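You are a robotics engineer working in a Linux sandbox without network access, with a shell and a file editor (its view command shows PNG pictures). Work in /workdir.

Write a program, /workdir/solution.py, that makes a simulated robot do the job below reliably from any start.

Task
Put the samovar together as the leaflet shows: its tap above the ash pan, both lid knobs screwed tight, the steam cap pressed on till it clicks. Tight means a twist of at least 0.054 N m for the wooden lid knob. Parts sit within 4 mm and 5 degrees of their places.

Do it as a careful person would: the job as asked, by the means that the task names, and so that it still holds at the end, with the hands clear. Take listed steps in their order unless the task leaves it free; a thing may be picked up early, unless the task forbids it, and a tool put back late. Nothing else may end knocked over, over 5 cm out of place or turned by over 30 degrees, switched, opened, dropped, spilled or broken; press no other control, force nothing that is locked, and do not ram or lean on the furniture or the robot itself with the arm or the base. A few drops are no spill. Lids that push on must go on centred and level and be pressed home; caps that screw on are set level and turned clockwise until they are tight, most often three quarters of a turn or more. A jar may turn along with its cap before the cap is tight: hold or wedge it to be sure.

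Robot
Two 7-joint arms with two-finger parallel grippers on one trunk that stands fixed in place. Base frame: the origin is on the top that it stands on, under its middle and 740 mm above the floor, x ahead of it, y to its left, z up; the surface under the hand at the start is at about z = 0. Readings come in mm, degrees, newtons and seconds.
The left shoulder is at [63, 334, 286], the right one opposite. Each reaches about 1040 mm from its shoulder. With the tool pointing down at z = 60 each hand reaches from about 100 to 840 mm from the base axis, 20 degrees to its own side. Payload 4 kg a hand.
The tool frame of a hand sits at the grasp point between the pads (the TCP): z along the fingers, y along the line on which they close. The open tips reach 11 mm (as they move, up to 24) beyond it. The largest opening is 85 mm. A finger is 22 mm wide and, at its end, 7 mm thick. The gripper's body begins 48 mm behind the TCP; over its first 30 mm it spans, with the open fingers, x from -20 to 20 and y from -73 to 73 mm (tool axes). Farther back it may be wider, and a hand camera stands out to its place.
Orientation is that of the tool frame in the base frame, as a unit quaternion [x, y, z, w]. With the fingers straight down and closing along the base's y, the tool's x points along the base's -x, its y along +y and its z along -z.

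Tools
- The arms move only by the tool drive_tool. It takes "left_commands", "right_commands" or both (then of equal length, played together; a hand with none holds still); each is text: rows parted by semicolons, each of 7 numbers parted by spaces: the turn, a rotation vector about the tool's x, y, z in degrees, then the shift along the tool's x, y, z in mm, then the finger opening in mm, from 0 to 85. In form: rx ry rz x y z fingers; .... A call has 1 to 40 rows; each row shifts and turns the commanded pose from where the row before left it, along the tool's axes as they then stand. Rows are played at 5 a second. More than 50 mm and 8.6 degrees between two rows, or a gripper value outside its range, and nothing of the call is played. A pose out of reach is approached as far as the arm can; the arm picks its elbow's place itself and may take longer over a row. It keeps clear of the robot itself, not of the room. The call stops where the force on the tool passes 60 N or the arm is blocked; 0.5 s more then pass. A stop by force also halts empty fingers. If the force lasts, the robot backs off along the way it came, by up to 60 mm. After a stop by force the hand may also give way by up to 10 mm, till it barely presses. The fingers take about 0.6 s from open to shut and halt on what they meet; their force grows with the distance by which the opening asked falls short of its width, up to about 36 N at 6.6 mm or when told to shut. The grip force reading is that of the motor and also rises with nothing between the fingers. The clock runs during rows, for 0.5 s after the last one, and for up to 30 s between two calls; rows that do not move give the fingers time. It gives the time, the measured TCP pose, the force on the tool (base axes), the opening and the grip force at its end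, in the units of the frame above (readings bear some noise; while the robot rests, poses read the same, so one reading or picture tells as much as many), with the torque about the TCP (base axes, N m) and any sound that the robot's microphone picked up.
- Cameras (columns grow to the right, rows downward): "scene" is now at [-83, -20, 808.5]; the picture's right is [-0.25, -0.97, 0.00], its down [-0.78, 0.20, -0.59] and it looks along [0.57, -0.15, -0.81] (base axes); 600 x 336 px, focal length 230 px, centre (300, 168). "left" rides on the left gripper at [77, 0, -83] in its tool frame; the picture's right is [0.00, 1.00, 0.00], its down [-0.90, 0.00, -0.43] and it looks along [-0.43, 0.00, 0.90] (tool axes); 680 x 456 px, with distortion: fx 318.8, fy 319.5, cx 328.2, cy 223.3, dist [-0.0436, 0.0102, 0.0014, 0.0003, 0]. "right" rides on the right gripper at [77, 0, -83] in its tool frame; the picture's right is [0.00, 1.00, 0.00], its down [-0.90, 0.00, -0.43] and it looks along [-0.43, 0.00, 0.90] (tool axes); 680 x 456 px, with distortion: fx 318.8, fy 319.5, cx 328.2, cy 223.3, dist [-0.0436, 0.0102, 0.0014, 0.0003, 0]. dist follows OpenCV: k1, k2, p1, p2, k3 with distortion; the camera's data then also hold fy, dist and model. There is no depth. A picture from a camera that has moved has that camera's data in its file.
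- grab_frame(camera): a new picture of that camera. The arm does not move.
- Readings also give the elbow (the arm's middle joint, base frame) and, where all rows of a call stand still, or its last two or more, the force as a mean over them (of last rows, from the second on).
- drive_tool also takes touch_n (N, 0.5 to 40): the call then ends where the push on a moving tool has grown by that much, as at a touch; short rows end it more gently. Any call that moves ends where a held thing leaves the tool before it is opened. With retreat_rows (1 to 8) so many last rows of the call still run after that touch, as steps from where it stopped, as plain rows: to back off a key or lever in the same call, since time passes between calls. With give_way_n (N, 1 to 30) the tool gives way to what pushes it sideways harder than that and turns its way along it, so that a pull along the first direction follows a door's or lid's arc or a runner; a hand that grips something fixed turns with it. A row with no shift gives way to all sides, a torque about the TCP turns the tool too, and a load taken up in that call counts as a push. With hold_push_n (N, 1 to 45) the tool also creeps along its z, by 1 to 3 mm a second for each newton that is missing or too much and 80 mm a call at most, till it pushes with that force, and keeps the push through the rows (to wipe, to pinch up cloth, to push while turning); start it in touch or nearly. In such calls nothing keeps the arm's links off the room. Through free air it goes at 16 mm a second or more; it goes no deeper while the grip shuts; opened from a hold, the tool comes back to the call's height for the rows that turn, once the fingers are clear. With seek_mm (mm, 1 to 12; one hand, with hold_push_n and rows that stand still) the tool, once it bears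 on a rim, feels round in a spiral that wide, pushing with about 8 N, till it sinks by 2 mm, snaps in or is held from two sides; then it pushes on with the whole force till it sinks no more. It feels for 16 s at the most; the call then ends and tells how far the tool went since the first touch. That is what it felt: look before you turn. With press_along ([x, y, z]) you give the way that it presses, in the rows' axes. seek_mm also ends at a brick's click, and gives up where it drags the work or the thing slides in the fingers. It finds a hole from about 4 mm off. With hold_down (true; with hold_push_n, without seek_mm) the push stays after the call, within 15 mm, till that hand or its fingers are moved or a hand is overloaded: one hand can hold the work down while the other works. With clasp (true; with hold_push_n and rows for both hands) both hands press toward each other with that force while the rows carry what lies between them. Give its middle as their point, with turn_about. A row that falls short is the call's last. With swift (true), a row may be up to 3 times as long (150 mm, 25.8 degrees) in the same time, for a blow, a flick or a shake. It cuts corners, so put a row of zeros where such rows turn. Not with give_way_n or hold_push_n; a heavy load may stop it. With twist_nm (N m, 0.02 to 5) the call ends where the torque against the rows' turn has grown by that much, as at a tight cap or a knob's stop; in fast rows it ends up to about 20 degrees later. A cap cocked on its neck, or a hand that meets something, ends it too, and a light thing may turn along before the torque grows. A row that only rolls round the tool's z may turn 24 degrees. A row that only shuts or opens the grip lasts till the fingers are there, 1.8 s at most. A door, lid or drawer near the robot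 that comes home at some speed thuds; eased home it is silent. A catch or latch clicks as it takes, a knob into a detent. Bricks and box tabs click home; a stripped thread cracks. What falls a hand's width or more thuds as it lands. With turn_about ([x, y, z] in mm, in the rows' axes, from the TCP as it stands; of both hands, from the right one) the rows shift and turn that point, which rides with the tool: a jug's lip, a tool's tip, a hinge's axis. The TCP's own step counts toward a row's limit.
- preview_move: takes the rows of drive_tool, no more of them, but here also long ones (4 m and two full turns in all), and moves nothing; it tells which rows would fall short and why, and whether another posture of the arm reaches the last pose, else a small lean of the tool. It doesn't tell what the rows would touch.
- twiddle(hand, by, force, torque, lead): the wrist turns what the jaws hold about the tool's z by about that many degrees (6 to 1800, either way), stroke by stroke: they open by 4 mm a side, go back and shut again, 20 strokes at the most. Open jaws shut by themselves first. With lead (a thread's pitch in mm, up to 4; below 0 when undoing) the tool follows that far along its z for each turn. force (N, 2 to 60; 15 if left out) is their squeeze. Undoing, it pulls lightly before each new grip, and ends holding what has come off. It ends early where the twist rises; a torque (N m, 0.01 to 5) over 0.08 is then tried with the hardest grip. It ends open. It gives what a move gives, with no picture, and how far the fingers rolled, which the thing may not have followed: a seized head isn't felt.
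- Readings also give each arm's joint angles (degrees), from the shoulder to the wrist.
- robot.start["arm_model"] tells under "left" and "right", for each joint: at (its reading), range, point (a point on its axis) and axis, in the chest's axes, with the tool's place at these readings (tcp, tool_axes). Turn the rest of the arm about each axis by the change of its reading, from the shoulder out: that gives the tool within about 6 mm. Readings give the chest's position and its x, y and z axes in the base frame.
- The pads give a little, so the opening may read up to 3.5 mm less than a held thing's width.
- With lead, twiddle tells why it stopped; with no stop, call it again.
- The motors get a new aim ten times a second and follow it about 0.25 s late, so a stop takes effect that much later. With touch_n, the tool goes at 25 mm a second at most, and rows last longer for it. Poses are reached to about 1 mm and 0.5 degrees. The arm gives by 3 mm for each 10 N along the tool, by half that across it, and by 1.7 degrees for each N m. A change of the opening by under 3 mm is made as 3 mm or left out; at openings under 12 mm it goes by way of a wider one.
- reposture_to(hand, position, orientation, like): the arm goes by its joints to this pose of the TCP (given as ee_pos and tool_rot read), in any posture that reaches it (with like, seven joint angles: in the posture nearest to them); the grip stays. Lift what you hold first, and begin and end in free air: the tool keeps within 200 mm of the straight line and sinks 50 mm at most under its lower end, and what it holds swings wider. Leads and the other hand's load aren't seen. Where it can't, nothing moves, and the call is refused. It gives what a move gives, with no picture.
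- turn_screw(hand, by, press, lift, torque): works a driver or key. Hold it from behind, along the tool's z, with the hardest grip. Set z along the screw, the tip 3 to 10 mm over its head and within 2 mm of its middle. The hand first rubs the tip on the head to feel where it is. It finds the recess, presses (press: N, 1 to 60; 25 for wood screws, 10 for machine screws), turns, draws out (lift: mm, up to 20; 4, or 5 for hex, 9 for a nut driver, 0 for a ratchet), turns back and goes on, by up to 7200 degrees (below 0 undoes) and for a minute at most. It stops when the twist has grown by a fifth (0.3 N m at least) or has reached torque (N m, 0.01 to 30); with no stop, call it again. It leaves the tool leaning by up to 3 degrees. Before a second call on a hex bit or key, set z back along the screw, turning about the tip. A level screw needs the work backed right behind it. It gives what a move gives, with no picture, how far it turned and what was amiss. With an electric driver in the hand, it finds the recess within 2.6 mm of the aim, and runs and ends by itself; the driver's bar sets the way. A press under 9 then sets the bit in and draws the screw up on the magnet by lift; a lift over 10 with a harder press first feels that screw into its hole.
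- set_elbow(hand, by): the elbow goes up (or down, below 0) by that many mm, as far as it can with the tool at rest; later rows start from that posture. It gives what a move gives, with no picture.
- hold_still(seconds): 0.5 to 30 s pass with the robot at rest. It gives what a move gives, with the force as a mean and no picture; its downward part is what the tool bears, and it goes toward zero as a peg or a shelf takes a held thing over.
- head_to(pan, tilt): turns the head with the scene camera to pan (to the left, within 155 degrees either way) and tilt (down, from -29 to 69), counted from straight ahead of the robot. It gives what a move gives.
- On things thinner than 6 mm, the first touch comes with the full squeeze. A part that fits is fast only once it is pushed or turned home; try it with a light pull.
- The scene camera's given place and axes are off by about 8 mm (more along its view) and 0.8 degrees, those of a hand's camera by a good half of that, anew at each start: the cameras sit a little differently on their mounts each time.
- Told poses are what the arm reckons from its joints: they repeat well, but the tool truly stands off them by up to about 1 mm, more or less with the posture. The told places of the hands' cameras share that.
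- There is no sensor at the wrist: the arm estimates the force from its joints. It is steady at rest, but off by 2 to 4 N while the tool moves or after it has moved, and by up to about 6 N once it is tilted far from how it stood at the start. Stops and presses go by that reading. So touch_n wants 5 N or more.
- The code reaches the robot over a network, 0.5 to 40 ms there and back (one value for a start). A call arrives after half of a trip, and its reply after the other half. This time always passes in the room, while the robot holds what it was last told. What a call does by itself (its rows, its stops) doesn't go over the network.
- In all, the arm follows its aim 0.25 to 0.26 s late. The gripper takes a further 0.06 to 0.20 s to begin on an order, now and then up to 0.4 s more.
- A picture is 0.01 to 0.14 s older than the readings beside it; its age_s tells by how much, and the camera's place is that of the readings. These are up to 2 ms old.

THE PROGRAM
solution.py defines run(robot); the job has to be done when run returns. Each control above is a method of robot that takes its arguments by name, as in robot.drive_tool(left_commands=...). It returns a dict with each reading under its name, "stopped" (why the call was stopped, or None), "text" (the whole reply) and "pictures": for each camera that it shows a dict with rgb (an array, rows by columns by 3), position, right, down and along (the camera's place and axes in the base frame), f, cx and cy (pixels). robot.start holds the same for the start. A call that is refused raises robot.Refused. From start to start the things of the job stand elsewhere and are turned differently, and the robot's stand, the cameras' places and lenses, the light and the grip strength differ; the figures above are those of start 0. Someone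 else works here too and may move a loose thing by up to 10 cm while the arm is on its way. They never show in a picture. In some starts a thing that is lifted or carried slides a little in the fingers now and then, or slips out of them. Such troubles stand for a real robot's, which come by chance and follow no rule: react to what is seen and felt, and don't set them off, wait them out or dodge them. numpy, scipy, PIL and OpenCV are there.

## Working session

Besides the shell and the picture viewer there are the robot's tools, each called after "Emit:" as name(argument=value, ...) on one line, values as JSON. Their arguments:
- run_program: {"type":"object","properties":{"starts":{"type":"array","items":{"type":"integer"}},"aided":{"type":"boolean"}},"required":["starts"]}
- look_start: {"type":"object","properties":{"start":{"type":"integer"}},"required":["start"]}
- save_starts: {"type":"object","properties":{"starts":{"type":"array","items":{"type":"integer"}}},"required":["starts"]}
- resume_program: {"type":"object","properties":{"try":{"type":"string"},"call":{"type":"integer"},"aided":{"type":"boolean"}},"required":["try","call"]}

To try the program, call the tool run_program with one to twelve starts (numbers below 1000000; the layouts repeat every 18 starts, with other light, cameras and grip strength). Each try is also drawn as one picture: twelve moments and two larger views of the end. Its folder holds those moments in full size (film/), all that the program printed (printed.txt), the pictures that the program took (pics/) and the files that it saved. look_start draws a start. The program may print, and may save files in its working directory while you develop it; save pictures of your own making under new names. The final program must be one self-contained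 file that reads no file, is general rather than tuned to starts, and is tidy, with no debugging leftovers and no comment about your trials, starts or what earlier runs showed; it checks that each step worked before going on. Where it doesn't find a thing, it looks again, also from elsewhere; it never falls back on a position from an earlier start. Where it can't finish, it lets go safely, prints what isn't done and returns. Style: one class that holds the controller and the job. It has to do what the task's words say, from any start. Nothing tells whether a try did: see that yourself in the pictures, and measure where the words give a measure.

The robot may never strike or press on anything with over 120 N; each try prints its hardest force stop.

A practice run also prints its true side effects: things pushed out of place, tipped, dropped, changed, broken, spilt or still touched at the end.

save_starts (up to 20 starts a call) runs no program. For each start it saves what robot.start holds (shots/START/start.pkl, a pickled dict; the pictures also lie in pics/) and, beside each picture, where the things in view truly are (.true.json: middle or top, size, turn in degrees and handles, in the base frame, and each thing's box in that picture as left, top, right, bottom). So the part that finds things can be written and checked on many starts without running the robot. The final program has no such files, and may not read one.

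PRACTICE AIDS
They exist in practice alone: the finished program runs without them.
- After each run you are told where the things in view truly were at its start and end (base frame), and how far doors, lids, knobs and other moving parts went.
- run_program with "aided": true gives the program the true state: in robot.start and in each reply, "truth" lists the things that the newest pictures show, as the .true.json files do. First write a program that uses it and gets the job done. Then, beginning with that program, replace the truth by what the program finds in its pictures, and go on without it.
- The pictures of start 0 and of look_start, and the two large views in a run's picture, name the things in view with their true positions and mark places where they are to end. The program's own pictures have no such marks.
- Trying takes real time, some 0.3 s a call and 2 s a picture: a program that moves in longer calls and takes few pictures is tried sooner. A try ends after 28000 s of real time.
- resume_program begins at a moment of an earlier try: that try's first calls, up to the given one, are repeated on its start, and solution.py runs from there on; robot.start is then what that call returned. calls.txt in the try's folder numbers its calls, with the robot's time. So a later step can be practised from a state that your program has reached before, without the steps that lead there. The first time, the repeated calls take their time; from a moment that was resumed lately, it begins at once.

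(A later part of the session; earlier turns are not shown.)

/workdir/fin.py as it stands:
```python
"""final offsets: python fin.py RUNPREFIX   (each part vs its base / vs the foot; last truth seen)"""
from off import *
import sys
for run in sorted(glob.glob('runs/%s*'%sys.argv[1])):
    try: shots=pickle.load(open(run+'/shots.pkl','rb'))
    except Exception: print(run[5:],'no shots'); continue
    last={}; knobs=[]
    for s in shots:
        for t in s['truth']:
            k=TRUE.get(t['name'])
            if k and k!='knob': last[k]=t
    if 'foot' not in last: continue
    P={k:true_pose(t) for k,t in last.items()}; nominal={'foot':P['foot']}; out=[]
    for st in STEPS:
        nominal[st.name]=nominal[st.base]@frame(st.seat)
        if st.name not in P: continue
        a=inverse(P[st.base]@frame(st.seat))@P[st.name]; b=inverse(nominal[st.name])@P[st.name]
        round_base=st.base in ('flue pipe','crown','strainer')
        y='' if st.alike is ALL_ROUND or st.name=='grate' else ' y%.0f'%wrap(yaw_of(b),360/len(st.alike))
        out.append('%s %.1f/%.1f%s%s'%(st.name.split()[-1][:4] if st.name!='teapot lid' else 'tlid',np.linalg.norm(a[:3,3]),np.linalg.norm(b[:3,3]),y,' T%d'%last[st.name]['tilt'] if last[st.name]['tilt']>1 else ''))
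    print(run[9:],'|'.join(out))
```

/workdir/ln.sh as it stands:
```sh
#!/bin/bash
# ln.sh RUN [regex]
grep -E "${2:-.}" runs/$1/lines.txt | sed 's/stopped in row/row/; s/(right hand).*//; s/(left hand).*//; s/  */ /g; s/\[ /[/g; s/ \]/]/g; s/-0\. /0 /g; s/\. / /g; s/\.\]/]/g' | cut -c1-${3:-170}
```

Emit:
run_program(starts=[150,151,152,153,154,155,156,157,158,159,160,167], aided=true)

```text
start 150: the program ran to its end; ended at 1181 s after 629 calls; force stops 0; side effects: none; picture: runs/024_start150/film.png
truly, at the start (base frame, mm): samovar foot middle [474.0, -153.0, 42.0], turned 97.0 degrees; fire grate middle [610.0, -449.0, 22.0], turned 91.0 degrees; samovar boiler middle [449.0, -426.0, 71.0], turned 91.0 degrees; flue pipe middle [392.0, -564.0, 83.0], turned 91.0 degrees; boiler lid middle [443.0, 36.0, 19.0], turned 88.0 degrees; teapot crown middle [572.0, 6.0, 29.0], turned 88.0 degrees; porcelain teapot middle [524.0, 188.0, 41.0], turned 178.0 degrees; tea strainer middle [648.0, 163.0, 29.0], turned 88.0 degrees; teapot lid middle [403.0, 193.0, 23.0], turned 88.0 degrees; ash pan middle [608.0, -344.0, 21.0], turned 91.0 degrees; tap plug middle [489.0, -566.0, 35.0], turned 91.0 degrees; wooden lid knob middle [646.0, -22.0, 21.0], turned 88.0 degrees; wooden lid knob middle [648.0, 33.0, 21.0], turned 88.0 degrees; steam cap middle [650.0, 88.0, 17.0], turned 88.0 degrees; teapot board middle [526.0, 108.0, 4.0], turned 88.0 degrees; samovar leaflet middle [237.0, 56.0, 133.0], turned 87.0 degrees
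truly, at the end (base frame, mm): samovar foot middle [474.0, -153.0, 42.0], turned 96.0 degrees; fire grate middle [474.0, -154.0, 76.0], turned 132.0 degrees; samovar boiler middle [500.0, -153.0, 135.0], turned 91.0 degrees; boiler lid middle [473.0, -154.0, 201.0], turned 86.0 degrees; teapot crown middle [473.0, -153.0, 249.0], turned 63.0 degrees; porcelain teapot middle [472.0, -153.0, 295.0], turned 95.0 degrees; tea strainer middle [472.0, -152.0, 317.0], turned 93.0 degrees; teapot lid middle [472.0, -152.0, 346.0], turned 63.0 degrees; ash pan middle [493.0, -151.0, 33.0], turned 96.0 degrees; tap plug middle [568.0, -152.0, 128.0], turned 91.0 degrees; wooden lid knob middle [470.0, -200.0, 216.0], turned 18.0 degrees; wooden lid knob middle [476.0, -107.0, 216.0], turned 113.0 degrees; steam cap middle [429.0, -151.0, 212.0], turned 66.0 degrees; teal t-shirt middle [184.0, -661.0, 31.0], its own corners (two of the hem, then the upper outer ends) [[150.0, -633.0, 2.0], [208.0, -644.0, 1.0], [270.0, -629.0, 1.0], [136.0, -698.0, 1.0]], the middle of its top edge [241.0, -676.0, 22.0], 20% lying open; boiler board middle [502.0, -451.0, 11.0], turned 91.0 degrees
Setback with the alignment: the grip is not as it should be.
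Setback with the alignment: the grip is not as it should be.
Setback with the alignment: the grip is not as it should be.
Setback with the alignment: the grip is not as it should be.
Setback with the alignment: the grip is not as it should be.
Setback with the alignment: the grip is not as it should be.
Setback with the alignment: the grip is not as it should be.
Setback with the alignment: the grip is not as it should be.
Setback with the alignment: the grip is not as it should be.
Setback with the alignment: the grip is not as it should be.
Not done: the boiler is turned, the tap plug is turned, the lid is turned.

start 151: the program ran to its end; ended at 973 s after 498 calls; force stops 0; side effects: none; picture: runs/024_start151/film.png
truly, at the start (base frame, mm): samovar foot middle [472.0, -209.0, 42.0], turned 88.0 degrees; fire grate middle [626.0, -457.0, 22.0], turned 88.0 degrees; samovar boiler middle [466.0, -427.0, 71.0], turned 88.0 degrees; flue pipe middle [402.0, -562.0, 83.0], turned 88.0 degrees; boiler lid middle [435.0, 15.0, 19.0], turned 90.0 degrees; teapot crown middle [565.0, -10.0, 29.0], turned 90.0 degrees; porcelain teapot middle [510.0, 170.0, 41.0], turned 180.0 degrees; tea strainer middle [635.0, 150.0, 29.0], turned 90.0 degrees; teapot lid middle [389.0, 170.0, 23.0], turned 90.0 degrees; ash pan middle [628.0, -352.0, 21.0], turned 88.0 degrees; tap plug middle [499.0, -568.0, 35.0], turned 88.0 degrees; wooden lid knob middle [640.0, -35.0, 21.0], turned 90.0 degrees; wooden lid knob middle [640.0, 20.0, 21.0], turned 90.0 degrees; steam cap middle [640.0, 75.0, 17.0], turned 90.0 degrees; teapot board middle [515.0, 90.0, 4.0], turned 90.0 degrees; boiler board middle [518.0, -453.0, 11.0], turned 88.0 degrees
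truly, at the end (base frame, mm): samovar foot middle [471.0, -209.0, 42.0], turned 88.0 degrees; fire grate middle [471.0, -209.0, 76.0], turned 124.0 degrees; samovar boiler middle [497.0, -211.0, 135.0], turned 86.0 degrees; flue pipe middle [470.0, -209.0, 167.0], turned 145.0 degrees; boiler lid middle [470.0, -210.0, 201.0], turned 88.0 degrees; teapot crown middle [470.0, -209.0, 249.0], turned 58.0 degrees; porcelain teapot middle [471.0, -209.0, 295.0], turned 88.0 degrees; tea strainer middle [469.0, -209.0, 317.0], turned 58.0 degrees; teapot lid middle [468.0, -209.0, 346.0], turned 58.0 degrees; ash pan middle [492.0, -209.0, 33.0], turned 88.0 degrees; wooden lid knob middle [468.0, -257.0, 216.0], turned 27.0 degrees; wooden lid knob middle [472.0, -163.0, 216.0], turned 121.0 degrees; steam cap middle [426.0, -208.0, 212.0], turned 22.0 degrees; teal t-shirt middle [184.0, -661.0, 31.0], its own corners (two of the hem, then the upper outer ends) [[150.0, -633.0, 2.0], [208.0, -644.0, 1.0], [270.0, -629.0, 1.0], [136.0, -698.0, 1.0]], the middle of its top edge [241.0, -676.0, 22.0], 20% lying open; boiler board middle [518.0, -453.0, 11.0], turned 88.0 degrees
The samovar is assembled.

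start 152: the program ran to its end; ended at 478 s after 255 calls; force stops 0; side effects: none; picture: runs/024_start152/film.png
truly, at the start (base frame, mm): samovar foot middle [502.0, -192.0, 42.0], turned 99.0 degrees; fire grate middle [618.0, -449.0, 22.0], turned 95.0 degrees; samovar boiler middle [456.0, -438.0, 71.0], turned 95.0 degrees; flue pipe middle [408.0, -579.0, 83.0], turned 95.0 degrees; boiler lid middle [435.0, 15.0, 19.0], turned 90.0 degrees; teapot crown middle [565.0, -10.0, 29.0], turned 90.0 degrees; porcelain teapot middle [510.0, 170.0, 41.0], turned 180.0 degrees; tea strainer middle [635.0, 150.0, 29.0], turned 90.0 degrees; teapot lid middle [389.0, 170.0, 23.0], turned 90.0 degrees; ash pan middle [608.0, -345.0, 21.0], turned 95.0 degrees; tap plug middle [505.0, -574.0, 35.0], turned 95.0 degrees; wooden lid knob middle [640.0, -35.0, 21.0], turned 90.0 degrees; wooden lid knob middle [640.0, 20.0, 21.0], turned 90.0 degrees; steam cap middle [640.0, 75.0, 17.0], turned 90.0 degrees; teapot board middle [515.0, 90.0, 4.0], turned 90.0 degrees; boiler board middle [511.0, -458.0, 11.0], turned 95.0 degrees
truly, at the end (base frame, mm): samovar foot middle [509.0, -187.0, 42.0], turned 92.0 degrees; samovar boiler middle [549.0, -187.0, 136.0], turned 106.0 degrees; flue pipe middle [408.0, -579.0, 83.0], turned 95.0 degrees; boiler lid middle [435.0, 15.0, 19.0], turned 90.0 degrees; teapot crown middle [565.0, -10.0, 29.0], turned 90.0 degrees; porcelain teapot middle [510.0, 170.0, 41.0], turned 180.0 degrees; tea strainer middle [635.0, 150.0, 29.0], turned 90.0 degrees; teapot lid middle [389.0, 170.0, 23.0], turned 90.0 degrees; ash pan middle [529.0, -187.0, 33.0], turned 92.0 degrees; wooden lid knob middle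 [640.0, -35.0, 21.0], turned 90.0 degrees; wooden lid knob middle [640.0, 20.0, 21.0], turned 90.0 degrees; steam cap middle [640.0, 75.0, 17.0], turned 90.0 degrees; teal t-shirt middle [184.0, -661.0, 31.0], its own corners (two of the hem, then the upper outer ends) [[150.0, -633.0, 2.0], [208.0, -644.0, 1.0], [270.0, -629.0, 1.0], [136.0, -698.0, 1.0]], the middle of its top edge [241.0, -676.0, 22.0], 20% lying open; boiler board middle [511.0, -458.0, 11.0], turned 95.0 degrees
Setback with the boiler: it is not on its seat.
Stopped: the boiler cannot be found.
Not done: the boiler is not on, the tap plug is not on, the flue pipe is not on, the lid is not on, the steam cap is not on, the left knob is not on, the right knob is not on, the crown is not on, the teapot is not on, the strainer is not on, the teapot lid is not on.

start 153: the program ran to its end; ended at 685 s after 395 calls; force stops 0; side effects: none; picture: runs/024_start153/film.png
truly, at the start (base frame, mm): samovar foot middle [464.0, -176.0, 42.0], turned 68.0 degrees; fire grate middle [612.0, -452.0, 22.0], turned 92.0 degrees; samovar boiler middle [451.0, -432.0, 71.0], turned 92.0 degrees; flue pipe middle [396.0, -571.0, 83.0], turned 92.0 degrees; boiler lid middle [440.0, 23.0, 19.0], turned 92.0 degrees; teapot crown middle [571.0, 3.0, 29.0], turned 92.0 degrees; porcelain teapot middle [510.0, 181.0, 41.0], turned -178.0 degrees; tea strainer middle [635.0, 165.0, 29.0], turned 92.0 degrees; teapot lid middle [389.0, 176.0, 23.0], turned 92.0 degrees; ash pan middle [608.0, -347.0, 21.0], turned 92.0 degrees; tap plug middle [493.0, -571.0, 35.0], turned 92.0 degrees; wooden lid knob middle [647.0, -19.0, 21.0], turned 92.0 degrees; wooden lid knob middle [645.0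, 35.0, 21.0], turned 92.0 degrees; steam cap middle [643.0, 90.0, 17.0], turned 92.0 degrees; boiler board middle [504.0, -455.0, 11.0], turned 92.0 degrees; samovar leaflet middle [199.0, 64.0, 133.0], turned 93.0 degrees
truly, at the end (base frame, mm): samovar foot middle [464.0, -176.0, 42.0], turned 68.0 degrees; samovar boiler middle [488.0, -186.0, 135.0], turned 69.0 degrees; flue pipe middle [463.0, -177.0, 167.0], turned 162.0 degrees; boiler lid middle [463.0, -176.0, 201.0], turned 68.0 degrees; teapot crown middle [571.0, 3.0, 29.0], turned 92.0 degrees; porcelain teapot middle [510.0, 181.0, 41.0], turned -178.0 degrees; tea strainer middle [635.0, 165.0, 29.0], turned 92.0 degrees; teapot lid middle [389.0, 176.0, 23.0], turned 92.0 degrees; ash pan middle [482.0, -183.0, 33.0], turned 68.0 degrees; wooden lid knob middle [647.0, -19.0, 21.0], turned 92.0 degrees; wooden lid knob middle [645.0, 35.0, 21.0], turned 92.0 degrees; teal t-shirt middle [184.0, -661.0, 31.0], its own corners (two of the hem, then the upper outer ends) [[150.0, -633.0, 2.0], [208.0, -644.0, 1.0], [270.0, -629.0, 1.0], [136.0, -698.0, 1.0]], the middle of its top edge [241.0, -676.0, 22.0], 20% lying open; boiler board middle [504.0, -455.0, 11.0], turned 92.0 degrees
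Setback with the steam cap: it is not on its seat.
Stopped: the steam cap cannot be found.
Not done: the steam cap is not on, the left knob is not on, the right knob is not on, the crown is not on, the teapot is not on, the strainer is not on, the teapot lid is not on.

start 154: the program ran to its end; ended at 1287 s after 677 calls; force stops 0; side effects: none; picture: runs/024_start154/film.png
truly, at the start (base frame, mm): samovar foot middle [484.0, -212.0, 42.0], turned 90.0 degrees; fire grate middle [623.0, -450.0, 22.0], turned 90.0 degrees; samovar boiler middle [462.0, -425.0, 71.0], turned 90.0 degrees; flue pipe middle [403.0, -562.0, 83.0], turned 90.0 degrees; boiler lid middle [435.0, 15.0, 19.0], turned 90.0 degrees; teapot crown middle [565.0, -10.0, 29.0], turned 90.0 degrees; porcelain teapot middle [510.0, 170.0, 41.0], turned -180.0 degrees; tea strainer middle [635.0, 150.0, 29.0], turned 90.0 degrees; teapot lid middle [389.0, 170.0, 23.0], turned 90.0 degrees; ash pan middle [622.0, -345.0, 21.0], turned 90.0 degrees; tap plug middle [500.0, -565.0, 35.0], turned 90.0 degrees; wooden lid knob middle [640.0, -35.0, 21.0], turned 90.0 degrees; wooden lid knob middle [640.0, 20.0, 21.0], turned 90.0 degrees; steam cap middle [640.0, 75.0, 17.0], turned 90.0 degrees; boiler board middle [515.0, -450.0, 11.0], turned 90.0 degrees; teapot board middle [515.0, 90.0, 4.0], turned 90.0 degrees
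truly, at the end (base frame, mm): samovar foot middle [484.0, -212.0, 42.0], turned 90.0 degrees; samovar boiler middle [510.0, -214.0, 135.0], turned 87.0 degrees; flue pipe middle [483.0, -213.0, 167.0], turned 154.0 degrees; boiler lid middle [483.0, -213.0, 201.0], turned 89.0 degrees; teapot crown middle [483.0, -213.0, 249.0], turned 59.0 degrees; porcelain teapot middle [484.0, -212.0, 295.0], turned 89.0 degrees; tea strainer middle [448.0, -294.0, 30.0], turned 138.0 degrees; teapot lid middle [389.0, 170.0, 23.0], turned 90.0 degrees; wooden lid knob middle [483.0, -260.0, 216.0], turned 25.0 degrees; wooden lid knob middle [484.0, -166.0, 216.0], turned 118.0 degrees; steam cap middle [439.0, -212.0, 212.0], turned 25.0 degrees; teal t-shirt middle [184.0, -661.0, 31.0], its own corners (two of the hem, then the upper outer ends) [[150.0, -633.0, 2.0], [208.0, -644.0, 1.0], [270.0, -629.0, 1.0], [136.0, -698.0, 1.0]], the middle of its top edge [241.0, -676.0, 22.0], 20% lying open; boiler board middle [515.0, -450.0, 11.0], turned 90.0 degrees
Setback with the alignment: the grip is not as it should be.
Setback with the alignment: the grip is not as it should be.
Setback with the alignment: the grip is not as it should be.
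Setback with the alignment: the grip is not as it should be.
Setback with the alignment: the grip is not as it should be.
Setback with the strainer: it is not where it was.
Setback with the strainer: it slipped out of the fingers.
Setback with the strainer: it found no way there; nothing moved.
Setback with the strainer: it stands a little differently than was thought.
Setback with the strainer: it slipped out of the fingers.
Stopped: too many setbacks with the strainer.
Not done: the strainer is not on, the teapot lid is not on.

start 155: the program ran to its end; ended at 1442 s after 821 calls; force stops 0; side effects: none; picture: runs/024_start155/film.png
truly, at the start (base frame, mm): samovar foot middle [516.0, -187.0, 42.0], turned 87.0 degrees; fire grate middle [613.0, -456.0, 22.0], turned 89.0 degrees; samovar boiler middle [453.0, -430.0, 71.0], turned 89.0 degrees; flue pipe middle [392.0, -566.0, 83.0], turned 89.0 degrees; boiler lid middle [435.0, 15.0, 19.0], turned 90.0 degrees; teapot crown middle [565.0, -10.0, 29.0], turned 90.0 degrees; porcelain teapot middle [510.0, 170.0, 41.0], turned 180.0 degrees; tea strainer middle [635.0, 150.0, 29.0], turned 90.0 degrees; teapot lid middle [389.0, 170.0, 23.0], turned 90.0 degrees; ash pan middle [613.0, -351.0, 21.0], turned 89.0 degrees; tap plug middle [489.0, -570.0, 35.0], turned 89.0 degrees; wooden lid knob middle [640.0, -35.0, 21.0], turned 90.0 degrees; wooden lid knob middle [640.0, 20.0, 21.0], turned 90.0 degrees; steam cap middle [640.0, 75.0, 17.0], turned 90.0 degrees; teapot board middle [515.0, 90.0, 4.0], turned 90.0 degrees; boiler board middle [505.0, -455.0, 11.0], turned 89.0 degrees
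truly, at the end (base frame, mm): samovar foot middle [515.0, -187.0, 42.0], turned 86.0 degrees; samovar boiler middle [541.0, -194.0, 135.0], turned 76.0 degrees; flue pipe middle [514.0, -187.0, 167.0], turned 154.0 degrees; boiler lid middle [515.0, -187.0, 201.0], turned 73.0 degrees; teapot crown middle [514.0, -187.0, 249.0], turned 85.0 degrees; porcelain teapot middle [514.0, -187.0, 295.0], turned 85.0 degrees; tea strainer middle [515.0, -188.0, 317.0], turned 55.0 degrees; teapot lid middle [515.0, -189.0, 346.0], turned 59.0 degrees; wooden lid knob middle [501.0, -232.0, 216.0], turned 6.0 degrees; wooden lid knob middle [529.0, -142.0, 216.0], turned 101.0 degrees; steam cap middle [473.0, -174.0, 212.0], turned 6.0 degrees; teal t-shirt middle [184.0, -661.0, 31.0], its own corners (two of the hem, then the upper outer ends) [[150.0, -633.0, 2.0], [208.0, -644.0, 1.0], [270.0, -629.0, 1.0], [136.0, -698.0, 1.0]], the middle of its top edge [241.0, -676.0, 22.0], 20% lying open; boiler board middle [505.0, -455.0, 11.0], turned 89.0 degrees
Setback with the grate: it slipped out of the fingers.
Setback with the lid: it slipped out of the fingers.
Setback with the alignment: the grip is not as it should be.
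Setback with the alignment: the grip is not as it should be.
Setback with the alignment: the grip is not as it should be.
Setback with the alignment: the grip is not as it should be.
Setback with the alignment: the grip is not as it should be.
Setback with the teapot lid: it does not go in.
Setback with the teapot lid: it stands a little differently than was thought.
Setback with the alignment: the grip is not as it should be.
Setback with the alignment: the grip is not as it should be.
Setback with the alignment: the grip is not as it should be.
Setback with the alignment: the grip is not as it should be.
Setback with the alignment: the grip is not as it should be.
Not done: the boiler is turned, the tap plug is turned, the lid is turned.

start 156: the program ran to its end; ended at 1234 s after 661 calls; force stops 0; side effects: none; picture: runs/024_start156/film.png
truly, at the start (base frame, mm): samovar foot middle [493.0, -167.0, 42.0], turned 80.0 degrees; fire grate middle [615.0, -440.0, 22.0], turned 93.0 degrees; samovar boiler middle [453.0, -425.0, 71.0], turned 93.0 degrees; flue pipe middle [402.0, -565.0, 83.0], turned 93.0 degrees; boiler lid middle [435.0, 15.0, 19.0], turned 90.0 degrees; teapot crown middle [565.0, -10.0, 29.0], turned 90.0 degrees; porcelain teapot middle [510.0, 170.0, 41.0], turned 180.0 degrees; tea strainer middle [635.0, 150.0, 29.0], turned 90.0 degrees; teapot lid middle [389.0, 170.0, 23.0], turned 90.0 degrees; ash pan middle [608.0, -336.0, 21.0], turned 93.0 degrees; tap plug middle [499.0, -562.0, 35.0], turned 93.0 degrees; wooden lid knob middle [640.0, -35.0, 21.0], turned 90.0 degrees; wooden lid knob middle [640.0, 20.0, 21.0], turned 90.0 degrees; steam cap middle [640.0, 75.0, 17.0], turned 90.0 degrees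; samovar leaflet middle [219.0, 69.0, 133.0], turned 85.0 degrees; boiler board middle [507.0, -447.0, 11.0], turned 93.0 degrees
truly, at the end (base frame, mm): samovar foot middle [493.0, -167.0, 42.0], turned 80.0 degrees; fire grate middle [493.0, -167.0, 76.0], turned 116.0 degrees; samovar boiler middle [519.0, -173.0, 135.0], turned 76.0 degrees; flue pipe middle [492.0, -166.0, 167.0], turned 144.0 degrees; boiler lid middle [493.0, -167.0, 201.0], turned 79.0 degrees; teapot crown middle [493.0, -166.0, 249.0], turned 79.0 degrees; porcelain teapot middle [492.0, -167.0, 295.0], turned 79.0 degrees; tea strainer middle [491.0, -166.0, 317.0], turned 79.0 degrees; teapot lid middle [490.0, -166.0, 346.0], turned 49.0 degrees; ash pan middle [512.0, -170.0, 33.0], turned 80.0 degrees; tap plug middle [585.0, -190.0, 128.0], turned 79.0 degrees; wooden lid knob middle [484.0, -213.0, 216.0], turned 13.0 degrees; wooden lid knob middle [502.0, -121.0, 216.0], turned 170.0 degrees; steam cap middle [450.0, -158.0, 212.0], turned 9.0 degrees; teal t-shirt middle [184.0, -661.0, 31.0], its own corners (two of the hem, then the upper outer ends) [[150.0, -633.0, 2.0], [208.0, -644.0, 1.0], [270.0, -629.0, 1.0], [136.0, -698.0, 1.0]], the middle of its top edge [241.0, -676.0, 22.0], 20% lying open; boiler board middle [507.0, -447.0, 11.0], turned 93.0 degrees
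Setback with the steam cap: it is not on its seat.
Setback with the alignment: the grip is not as it should be.
Setback with the alignment: the grip is not as it should be.
Setback with the alignment: the grip is not as it should be.
Setback with the alignment: the grip is not as it should be.
Setback with the alignment: the grip is not as it should be.
Setback with the alignment: the grip is not as it should be.
The samovar is assembled.

start 157: the program ran to its end; ended at 1122 s after 570 calls; force stops 0; side effects: none; picture: runs/024_start157/film.png
truly, at the start (base frame, mm): samovar foot middle [474.0, -192.0, 42.0], turned 101.0 degrees; fire grate middle [628.0, -447.0, 22.0], turned 91.0 degrees; samovar boiler middle [466.0, -425.0, 71.0], turned 91.0 degrees; flue pipe middle [410.0, -564.0, 83.0], turned 91.0 degrees; boiler lid middle [448.0, 21.0, 19.0], turned 93.0 degrees; teapot crown middle [579.0, 2.0, 29.0], turned 93.0 degrees; porcelain teapot middle [517.0, 179.0, 41.0], turned -177.0 degrees; tea strainer middle [642.0, 165.0, 29.0], turned 93.0 degrees; teapot lid middle [396.0, 174.0, 23.0], turned 93.0 degrees; ash pan middle [624.0, -342.0, 21.0], turned 91.0 degrees; tap plug middle [507.0, -565.0, 35.0], turned 91.0 degrees; wooden lid knob middle [655.0, -20.0, 21.0], turned 93.0 degrees; wooden lid knob middle [653.0, 35.0, 21.0], turned 93.0 degrees; steam cap middle [651.0, 90.0, 17.0], turned 93.0 degrees; boiler board middle [520.0, -449.0, 11.0], turned 91.0 degrees; teapot board middle [525.0, 100.0, 4.0], turned 93.0 degrees
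truly, at the end (base frame, mm): samovar foot middle [475.0, -192.0, 42.0], turned 100.0 degrees; samovar boiler middle [500.0, -187.0, 135.0], turned 101.0 degrees; flue pipe middle [473.0, -193.0, 167.0], turned 136.0 degrees; boiler lid middle [473.0, -192.0, 201.0], turned 99.0 degrees; teapot crown middle [474.0, -193.0, 249.0], turned 108.0 degrees; porcelain teapot middle [474.0, -193.0, 295.0], turned 100.0 degrees; tea strainer middle [474.0, -193.0, 317.0], turned 42.0 degrees; teapot lid middle [474.0, -192.0, 346.0], turned 42.0 degrees; tap plug middle [567.0, -175.0, 128.0], turned 100.0 degrees; wooden lid knob middle [465.0, -146.0, 216.0], turned 49.0 degrees; wooden lid knob middle [481.0, -239.0, 216.0], turned 130.0 degrees; teal t-shirt middle [184.0, -661.0, 31.0], its own corners (two of the hem, then the upper outer ends) [[150.0, -633.0, 2.0], [208.0, -644.0, 1.0], [270.0, -629.0, 1.0], [136.0, -698.0, 1.0]], the middle of its top edge [241.0, -676.0, 22.0], 20% lying open; boiler board middle [520.0, -449.0, 11.0], turned 91.0 degrees
Setback with the ash pan: it does not sit right.
Setback with the crown: it is not where it was.
The samovar is assembled.

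start 158: the program ran to its end; ended at 1237 s after 662 calls; force stops 0; side effects: none; picture: runs/024_start158/film.png
truly, at the start (base frame, mm): samovar foot middle [496.0, -201.0, 42.0], turned 83.0 degrees; fire grate middle [619.0, -459.0, 22.0], turned 89.0 degrees; samovar boiler middle [459.0, -430.0, 71.0], turned 89.0 degrees; flue pipe middle [397.0, -566.0, 83.0], turned 89.0 degrees; boiler lid middle [435.0, 15.0, 19.0], turned 90.0 degrees; teapot crown middle [565.0, -10.0, 29.0], turned 90.0 degrees; porcelain teapot middle [510.0, 170.0, 41.0], turned 180.0 degrees; tea strainer middle [635.0, 150.0, 29.0], turned 90.0 degrees; teapot lid middle [389.0, 170.0, 23.0], turned 90.0 degrees; ash pan middle [621.0, -354.0, 21.0], turned 89.0 degrees; tap plug middle [494.0, -571.0, 35.0], turned 89.0 degrees; wooden lid knob middle [640.0, -35.0, 21.0], turned 90.0 degrees; wooden lid knob middle [640.0, 20.0, 21.0], turned 90.0 degrees; steam cap middle [640.0, 75.0, 17.0], turned 90.0 degrees; teapot board middle [515.0, 90.0, 4.0], turned 90.0 degrees; boiler board middle [511.0, -457.0, 11.0], turned 89.0 degrees
truly, at the end (base frame, mm): samovar foot middle [496.0, -201.0, 42.0], turned 83.0 degrees; fire grate middle [496.0, -201.0, 76.0], turned 119.0 degrees; samovar boiler middle [521.0, -206.0, 135.0], turned 80.0 degrees; flue pipe middle [495.0, -201.0, 167.0], turned 138.0 degrees; boiler lid middle [494.0, -201.0, 201.0], turned 72.0 degrees; teapot crown middle [495.0, -201.0, 249.0], turned 83.0 degrees; porcelain teapot middle [495.0, -201.0, 295.0], turned 83.0 degrees; tea strainer middle [494.0, -202.0, 317.0], turned 83.0 degrees; teapot lid middle [493.0, -202.0, 346.0], turned 53.0 degrees; ash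 pan middle [517.0, -203.0, 33.0], turned 83.0 degrees; wooden lid knob middle [480.0, -246.0, 216.0], turned 6.0 degrees; wooden lid knob middle [509.0, -157.0, 216.0], turned 100.0 degrees; steam cap middle [452.0, -188.0, 212.0], turned 4.0 degrees; teal t-shirt middle [184.0, -661.0, 31.0], its own corners (two of the hem, then the upper outer ends) [[150.0, -633.0, 2.0], [208.0, -644.0, 1.0], [270.0, -629.0, 1.0], [136.0, -698.0, 1.0]], the middle of its top edge [241.0, -676.0, 22.0], 20% lying open; boiler board middle [511.0, -457.0, 11.0], turned 89.0 degrees
Setback with the alignment: the grip is not as it should be.
Setback with the alignment: the grip is not as it should be.
Setback with the alignment: the grip is not as it should be.
Setback with the alignment: the grip is not as it should be.
Setback with the alignment: the grip is not as it should be.
Setback with the alignment: the grip is not as it should be.
Setback with the alignment: the grip is not as it should be.
Setback with the alignment: the grip is not as it should be.
Setback with the alignment: the grip is not as it should be.
Setback with the alignment: the grip is not as it should be.
Not done: the lid is turned.

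start 159: the program ran to its end; ended at 656 s after 417 calls; force stops 0; side effects: none; picture: runs/024_start159/film.png
truly, at the start (base frame, mm): samovar foot middle [505.0, -216.0, 42.0], turned 91.0 degrees; fire grate middle [610.0, -456.0, 22.0], turned 91.0 degrees; samovar boiler middle [449.0, -434.0, 71.0], turned 91.0 degrees; flue pipe middle [392.0, -572.0, 83.0], turned 91.0 degrees; boiler lid middle [448.0, 12.0, 19.0], turned 90.0 degrees; teapot crown middle [578.0, -13.0, 29.0], turned 90.0 degrees; porcelain teapot middle [523.0, 167.0, 41.0], turned -180.0 degrees; tea strainer middle [648.0, 147.0, 29.0], turned 90.0 degrees; teapot lid middle [402.0, 167.0, 23.0], turned 90.0 degrees; ash pan middle [608.0, -351.0, 21.0], turned 91.0 degrees; tap plug middle [489.0, -573.0, 35.0], turned 91.0 degrees; wooden lid knob middle [653.0, -38.0, 21.0], turned 90.0 degrees; wooden lid knob middle [653.0, 17.0, 21.0], turned 90.0 degrees; steam cap middle [653.0, 72.0, 17.0], turned 90.0 degrees; boiler board middle [502.0, -458.0, 11.0], turned 91.0 degrees; teapot board middle [528.0, 87.0, 4.0], turned 90.0 degrees
truly, at the end (base frame, mm): samovar foot middle [469.0, -218.0, 42.0], turned 89.0 degrees; fire grate middle [610.0, -456.0, 22.0], turned 91.0 degrees; samovar boiler middle [449.0, -434.0, 71.0], turned 91.0 degrees; flue pipe middle [392.0, -572.0, 83.0], turned 91.0 degrees; boiler lid middle [448.0, 12.0, 19.0], turned 90.0 degrees; teapot crown middle [578.0, -13.0, 29.0], turned 90.0 degrees; porcelain teapot middle [523.0, 167.0, 41.0], turned -180.0 degrees; tea strainer middle [648.0, 147.0, 29.0], turned 90.0 degrees; teapot lid middle [402.0, 167.0, 23.0], turned 90.0 degrees; ash pan middle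 [595.0, -219.0, 12.0], turned -91.0 degrees; tap plug middle [489.0, -573.0, 35.0], turned 91.0 degrees; wooden lid knob middle [653.0, -38.0, 21.0], turned 90.0 degrees; wooden lid knob middle [653.0, 17.0, 21.0], turned 90.0 degrees; steam cap middle [653.0, 72.0, 17.0], turned 90.0 degrees; teal t-shirt middle [184.0, -661.0, 31.0], its own corners (two of the hem, then the upper outer ends) [[150.0, -633.0, 2.0], [208.0, -644.0, 1.0], [270.0, -629.0, 1.0], [136.0, -698.0, 1.0]], the middle of its top edge [241.0, -676.0, 22.0], 20% lying open; boiler board middle [502.0, -458.0, 11.0], turned 91.0 degrees
Setback with the ash pan: it slipped out of the fingers.
Setback with the ash pan: it does not go in.
Setback with the ash pan: it slipped out of the fingers.
Setback with the ash pan: the samovar has been moved.
Setback with the ash pan: it does not go in.
Stopped: too many setbacks with the ash pan.
Not done: the ash pan is not on, the grate is not on, the boiler is not on, the tap plug is not on, the flue pipe is not on, the lid is not on, the steam cap is not on, the left knob is not on, the right knob is not on, the crown is not on, the teapot is not on, the strainer is not on, the teapot lid is not on.

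start 160: the program ran to its end; ended at 985 s after 493 calls; force stops 0; side effects: none; picture: runs/024_start160/film.png
truly, at the start (base frame, mm): samovar foot middle [514.0, -176.0, 42.0], turned 109.0 degrees; fire grate middle [618.0, -460.0, 22.0], turned 92.0 degrees; samovar boiler middle [457.0, -439.0, 71.0], turned 92.0 degrees; flue pipe middle [402.0, -578.0, 83.0], turned 92.0 degrees; boiler lid middle [433.0, 20.0, 19.0], turned 89.0 degrees; teapot crown middle [563.0, -8.0, 29.0], turned 89.0 degrees; porcelain teapot middle [512.0, 173.0, 41.0], turned 179.0 degrees; tea strainer middle [636.0, 150.0, 29.0], turned 89.0 degrees; teapot lid middle [391.0, 176.0, 23.0], turned 89.0 degrees; ash pan middle [614.0, -355.0, 21.0], turned 92.0 degrees; tap plug middle [499.0, -578.0, 35.0], turned 92.0 degrees; wooden lid knob middle [637.0, -35.0, 21.0], turned 89.0 degrees; wooden lid knob middle [638.0, 20.0, 21.0], turned 89.0 degrees; steam cap middle [640.0, 75.0, 17.0], turned 89.0 degrees; boiler board middle [511.0, -463.0, 11.0], turned 92.0 degrees; teapot board middle [515.0, 93.0, 4.0], turned 89.0 degrees
truly, at the end (base frame, mm): samovar foot middle [513.0, -176.0, 42.0], turned 109.0 degrees; fire grate middle [513.0, -177.0, 76.0], turned 109.0 degrees; samovar boiler middle [538.0, -167.0, 135.0], turned 109.0 degrees; flue pipe middle [512.0, -176.0, 167.0], turned 150.0 degrees; boiler lid middle [512.0, -176.0, 201.0], turned 109.0 degrees; teapot crown middle [512.0, -176.0, 249.0], turned 78.0 degrees; porcelain teapot middle [511.0, -175.0, 295.0], turned 109.0 degrees; tea strainer middle [511.0, -175.0, 317.0], turned 77.0 degrees; teapot lid middle [511.0, -176.0, 346.0], turned 48.0 degrees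; ash pan middle [532.0, -170.0, 33.0], turned 109.0 degrees; tap plug middle [602.0, -146.0, 128.0], turned 109.0 degrees; wooden lid knob middle [527.0, -221.0, 216.0], turned 40.0 degrees; wooden lid knob middle [497.0, -132.0, 216.0], turned 41.0 degrees; steam cap middle [471.0, -190.0, 212.0], turned 44.0 degrees; teal t-shirt middle [184.0, -661.0, 31.0], its own corners (two of the hem, then the upper outer ends) [[150.0, -633.0, 2.0], [208.0, -644.0, 1.0], [270.0, -629.0, 1.0], [136.0, -698.0, 1.0]], the middle of its top edge [241.0, -676.0, 22.0], 20% lying open; boiler board middle [510.0, -463.0, 11.0], turned 92.0 degrees
The samovar is assembled.

start 167: the program ran to its end; ended at 789 s after 410 calls; force stops 0; side effects: none; picture: runs/024_start167/film.png
truly, at the start (base frame, mm): samovar foot middle [378.0, 84.0, 42.0], turned 56.0 degrees; fire grate middle [268.0, -197.0, 22.0], turned 46.0 degrees; samovar boiler middle [171.0, -66.0, 71.0], turned 46.0 degrees; flue pipe middle [33.0, -122.0, 83.0], turned 46.0 degrees; boiler lid middle [469.0, 257.0, 19.0], turned 52.0 degrees; teapot crown middle [556.0, 157.0, 29.0], turned 52.0 degrees; porcelain teapot middle [624.0, 332.0, 41.0], turned 142.0 degrees; tea strainer middle [710.0, 239.0, 29.0], turned 52.0 degrees; teapot lid middle [529.0, 407.0, 23.0], turned 52.0 degrees; ash pan middle [341.0, -121.0, 21.0], turned 46.0 degrees; tap plug middle [100.0, -192.0, 35.0], turned 46.0 degrees; wooden lid knob middle [599.0, 91.0, 21.0], turned 52.0 degrees; wooden lid knob middle [634.0, 134.0, 21.0], turned 52.0 degrees; steam cap middle [668.0, 177.0, 17.0], turned 52.0 degrees; samovar leaflet middle [374.0, 519.0, 133.0], turned 43.0 degrees; teapot board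 middle [579.0, 267.0, 4.0], turned 52.0 degrees
truly, at the end (base frame, mm): samovar foot middle [365.0, 91.0, 42.0], turned 33.0 degrees; fire grate middle [364.0, 90.0, 76.0], turned 68.0 degrees; samovar boiler middle [486.0, 112.0, 64.0], turned 61.0 degrees; flue pipe middle [33.0, -122.0, 83.0], turned 46.0 degrees; boiler lid middle [469.0, 257.0, 19.0], turned 52.0 degrees; teapot crown middle [572.0, 196.0, 38.0], turned 100.0 degrees; porcelain teapot middle [624.0, 332.0, 41.0], turned 142.0 degrees; tea strainer middle [710.0, 239.0, 29.0], turned 52.0 degrees; teapot lid middle [529.0, 407.0, 23.0], turned 52.0 degrees; ash pan middle [379.0, 69.0, 33.0], turned 33.0 degrees; tap plug middle [100.0, -192.0, 35.0], turned 46.0 degrees; wooden lid knob middle [599.0, 91.0, 21.0], turned 52.0 degrees; wooden lid knob middle [634.0, 134.0, 21.0], turned 52.0 degrees; steam cap middle [668.0, 177.0, 17.0], turned 52.0 degrees; samovar leaflet middle [374.0, 519.0, 133.0], turned 43.0 degrees
Setback with the alignment: the samovar has been moved.
Stopped: the boiler cannot be found.
Not done: the tap plug is not on, the flue pipe is not on, the lid is not on, the steam cap is not on, the left knob is not on, the right knob is not on, the crown is not on, the teapot is not on, the strainer is not on, the teapot lid is not on.
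```

```bash
cd /workdir && cp -r src src_024
python fin.py 024; ./ln.sh 024_start150 'REVIEW|TURN|SETBACK|take boiler|grip|turned' 200 | tail -50
```

```text
start150 pan 0.2/0.2 y0|grat 1.1/1.1|boil 1.8/1.8 y-5|plug 0.8/8.9 y-5|pipe 0.9/1.0|lid 0.9/1.4 y-10|cap 0.5/6.7|crow 0.2/1.0|teap 1.1/2.1 y-1|stra 0.8/2.2|tlid 0.7/2.4
start151 pan 1.8/1.8 y0|grat 0.5/0.5|boil 1.7/1.7 y-2|plug 1.0/3.8 y-2|pipe 0.7/1.0|lid 1.1/1.4 y0|cap 0.7/1.2|crow 0.2/1.0|teap 1.1/0.6 y0|stra 2.1/2.0|tlid 1.2/3.1
start152 pan 1.0/1.0 y0|grat 0.5/0.5|boil 26.3/26.3 y14 T10|plug 425.9/413.3 y3|pipe 405.9/413.4|lid 278.4/282.0 y-2|cap 256.4/371.5|crow 605.7/287.7|teap 191.3/437.8 y88|stra 131.4/460.7|tlid 249.2/495.6
start153 pan 0.3/0.3 y0|grat 0.5/0.5|boil 1.9/1.9 y1|plug 1.5/0.6 y0|pipe 1.3/1.4|lid 0.9/1.0 y0|cap 1.1/0.6|crow 303.9/303.0|teap 191.2/440.2 y114|stra 130.9/477.9|tlid 248.6/483.0
start154 pan 1.2/1.2 y0|grat 1.1/1.1|boil 1.8/1.8 y-3|plug 1.0/6.1 y-2|pipe 0.9/1.4|lid 0.8/1.4 y-1|cap 0.6/1.0|crow 0.2/1.4|teap 1.7/0.6 y-1|stra 362.1/361.5|tlid 597.7/508.6
start155 pan 0.8/0.8 y0|grat 1.1/1.1|boil 1.0/1.0 y-10|plug 1.5/15.6 y-8|pipe 0.4/1.0|lid 0.9/0.3 y-13|cap 0.5/10.1|crow 0.2/1.0|teap 0.4/1.1 y-1|stra 1.7/1.0|tlid 1.2/2.2
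start156 pan 0.4/0.4 y0|grat 0.5/0.5|boil 1.2/1.2 y-4|plug 1.0/6.7 y-1|pipe 0.4/1.4|lid 1.1/0.3 y-1|cap 0.8/1.4|crow 1.0/1.0|teap 1.2/1.1 y-1|stra 1.3/2.2|tlid 1.2/3.3
start157 pan 0.4/0.4 y0|grat 0.5/0.5|boil 2.2/2.2 y1|plug 1.3/1.6 y0|pipe 0.8/2.2|lid 0.3/2.0 y-1|cap 1.3/1.7|crow 1.0/1.4|teap 0.4/1.4 y0|stra 0.4/1.4|tlid 1.2/1.3
start158 pan 1.9/1.9 y0|grat 0.5/0.5|boil 2.3/2.3 y-3|plug 0.8/5.9 y-3|pipe 1.3/1.0|lid 0.3/2.0 y-11|cap 0.8/7.6|crow 0.2/1.0|teap 0.4/1.1 y0|stra 1.7/2.2|tlid 1.2/3.3
start159 pan 109.4/109.4 y-180 T177|grat 281.9/281.9|boil 230.8/230.8 y2|plug 145.7/373.0 y2|pipe 142.0/371.9|lid 462.6/294.2 y1|cap 256.4/416.6|crow 604.6/319.7|teap 191.3/464.1 y91|stra 131.4/498.1|tlid 249.2/506.4
start160 pan 0.8/0.8 y0|grat 1.1/1.1|boil 1.2/1.2 y0|plug 1.0/1.2 y0|pipe 0.4/1.0|lid 0.2/1.0 y0|cap 0.8/0.6|crow 0.2/1.0|teap 1.7/2.5 y0|stra 0.4/2.2|tlid 1.2/2.2
start167 pan 6.8/6.8 y0|grat 1.5/1.5|boil 181.2/181.2 y28 T61|plug 524.1/387.7 y13|pipe 499.3/403.3|lid 135.8/267.6 y19|cap 257.3/383.7|crow 645.4/335.2 T67|teap 146.2/435.2 y109|stra 131.5/473.0|tlid 249.3/480.1
127 grip w28.0 F 40.7 0.54 [1.1 -0.5 0.2] err [1.5 0.8 -0] -0.1 t1
151 grip w41.6 F 40.8 0.59 [0.2 0.4 -0.3] err [0.7 0 -0.2] t0
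176 grip w50.0 F 40.6 0.67 [-0.1 0.2 0.3] err [-0.3 0.7 -0.1] -0.8 t0
199 grip w15.6 F 40.2 0.67 [0.8 -0.3 0.2] err [-1 1.5 -0] t0
231 grip w19.6 F 40.8 0.73 [1.3 0.1 -0.3] err [-0.6 1.2 -0.1] t1
294 grip w19.6 F 40.9 0.73 [1.2 0.3 1] err [-1.2 0.4 -0.1] t0
353 REVIEW t787 boiler -4.3/-4 tap plug -3.4/-3 lid -9.1/-9
353 TURN boiler -4.3
356 take boiler 0.45/179 [0.3 -0.3 -0] y0.3 t0.0 err [-0.2 0.5 0.3] 0.3 t0
361 SETBACK alignment the grip is not as it should be
370 REVIEW t813 boiler -4.2/-4 tap plug -3.1/-3 lid -9.5/-9
370 TURN boiler -4.2
373 take boiler 0.48/181 [0.6 -0.1 -0] y0.2 t0.0 err [-0.4 0.4 0.3] 0.3 t0
378 SETBACK alignment the grip is not as it should be
387 REVIEW t838 boiler -4.2/-4 tap plug -3.3/-4 lid -9.2/-9
387 TURN boiler -4.2
390 take boiler 0.49/176 [0.7 -0.3 0] y0.3 t0.0 err [0 0.3 0.3] 0.2 t0
395 SETBACK alignment the grip is not as it should be
404 REVIEW t864 boiler -4.2/-4 tap plug -4.0/-4 lid -9.2/-9
404 TURN boiler -4.2
407 take boiler 0.47/182 [0.9 -0.3 0] y0.1 t0.0 err [-0.2 0.2 0.3] 0.2 t0
412 SETBACK alignment the grip is not as it should be
421 REVIEW t890 boiler -4.0/-4 tap plug -3.0/-4 lid -9.3/-9
421 TURN boiler -4.0
424 take boiler 0.48/190 [1.8 -0.4 -0] y0.1 t0.0 err [0.6 0.1 0.3] 0.1 t0
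429 SETBACK alignment the grip is not as it should be
438 grip w76.4 F 41.0 0.59 [0.3 0.2 0.7] err [-0.7 0.6 -0.1] t0
462 grip w8.0 F 41.1 0.57 [0.9 -0.4 -0.8] err [-0.8 1.1 0.4] -0.4 t0
485 grip w54.0 F 40.8 0.50 [0.5 0.2 0.6] err [-0.9 0.2 -0.2] t0
509 grip w14.0 F 40.8 0.72 [0.6 0.1 -0.3] err [-0.6 0.1 0] t0
536 REVIEW t1042 boiler -4.4/-4 tap plug -4.0/-4 lid -9.4/-9 teapot -0.9/0
536 TURN boiler -4.4
540 take boiler 0.48/176 [0.7 0.6 0] y-0.1 t0.0 err [-0.1 0.2 0.3] -0.1 t0
545 SETBACK alignment the grip is not as it should be
556 REVIEW t1071 boiler -4.7/-4 tap plug -4.6/-4 lid -9.5/-9 teapot -1.2/0
556 TURN boiler -4.7
560 take boiler 0.47/183 [0.4 0 0] y-0.1 t0.0 err [0 -0.2 0.3] -0.3 t0
565 SETBACK alignment the grip is not as it should be
576 REVIEW t1101 boiler -5.0/-5 tap plug -5.1/-4 lid -10.0/-10 teapot -1.4/-1
576 TURN boiler -5.0
580 take boiler 0.45/181 [0.4 0.3 0] y-0.2 t0.0 err [-0.1 0.5 0.3] 0.3 t0
585 SETBACK alignment the grip is not as it should be
596 REVIEW t1130 boiler -5.0/-5 tap plug -5.6/-5 lid -10.1/-10 teapot -1.5/-1
596 TURN boiler -5.0
600 take boiler 0.47/182 [0.4 0.2 -0] y-0.3 t0.0 err [0.1 0.4 0.3] 0.1 t0
605 SETBACK alignment the grip is not as it should be
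616 REVIEW t1160 boiler -5.4/-5 tap plug -5.7/-5 lid -10.2/-10 teapot -1.8/-1
616 TURN boiler -5.4
620 take boiler 0.45/184 [1.6 0.2 -0] y-0.0 t0.0 err [1.2 0.3 0.3] 0.1 t0
625 SETBACK alignment the grip is not as it should be
```

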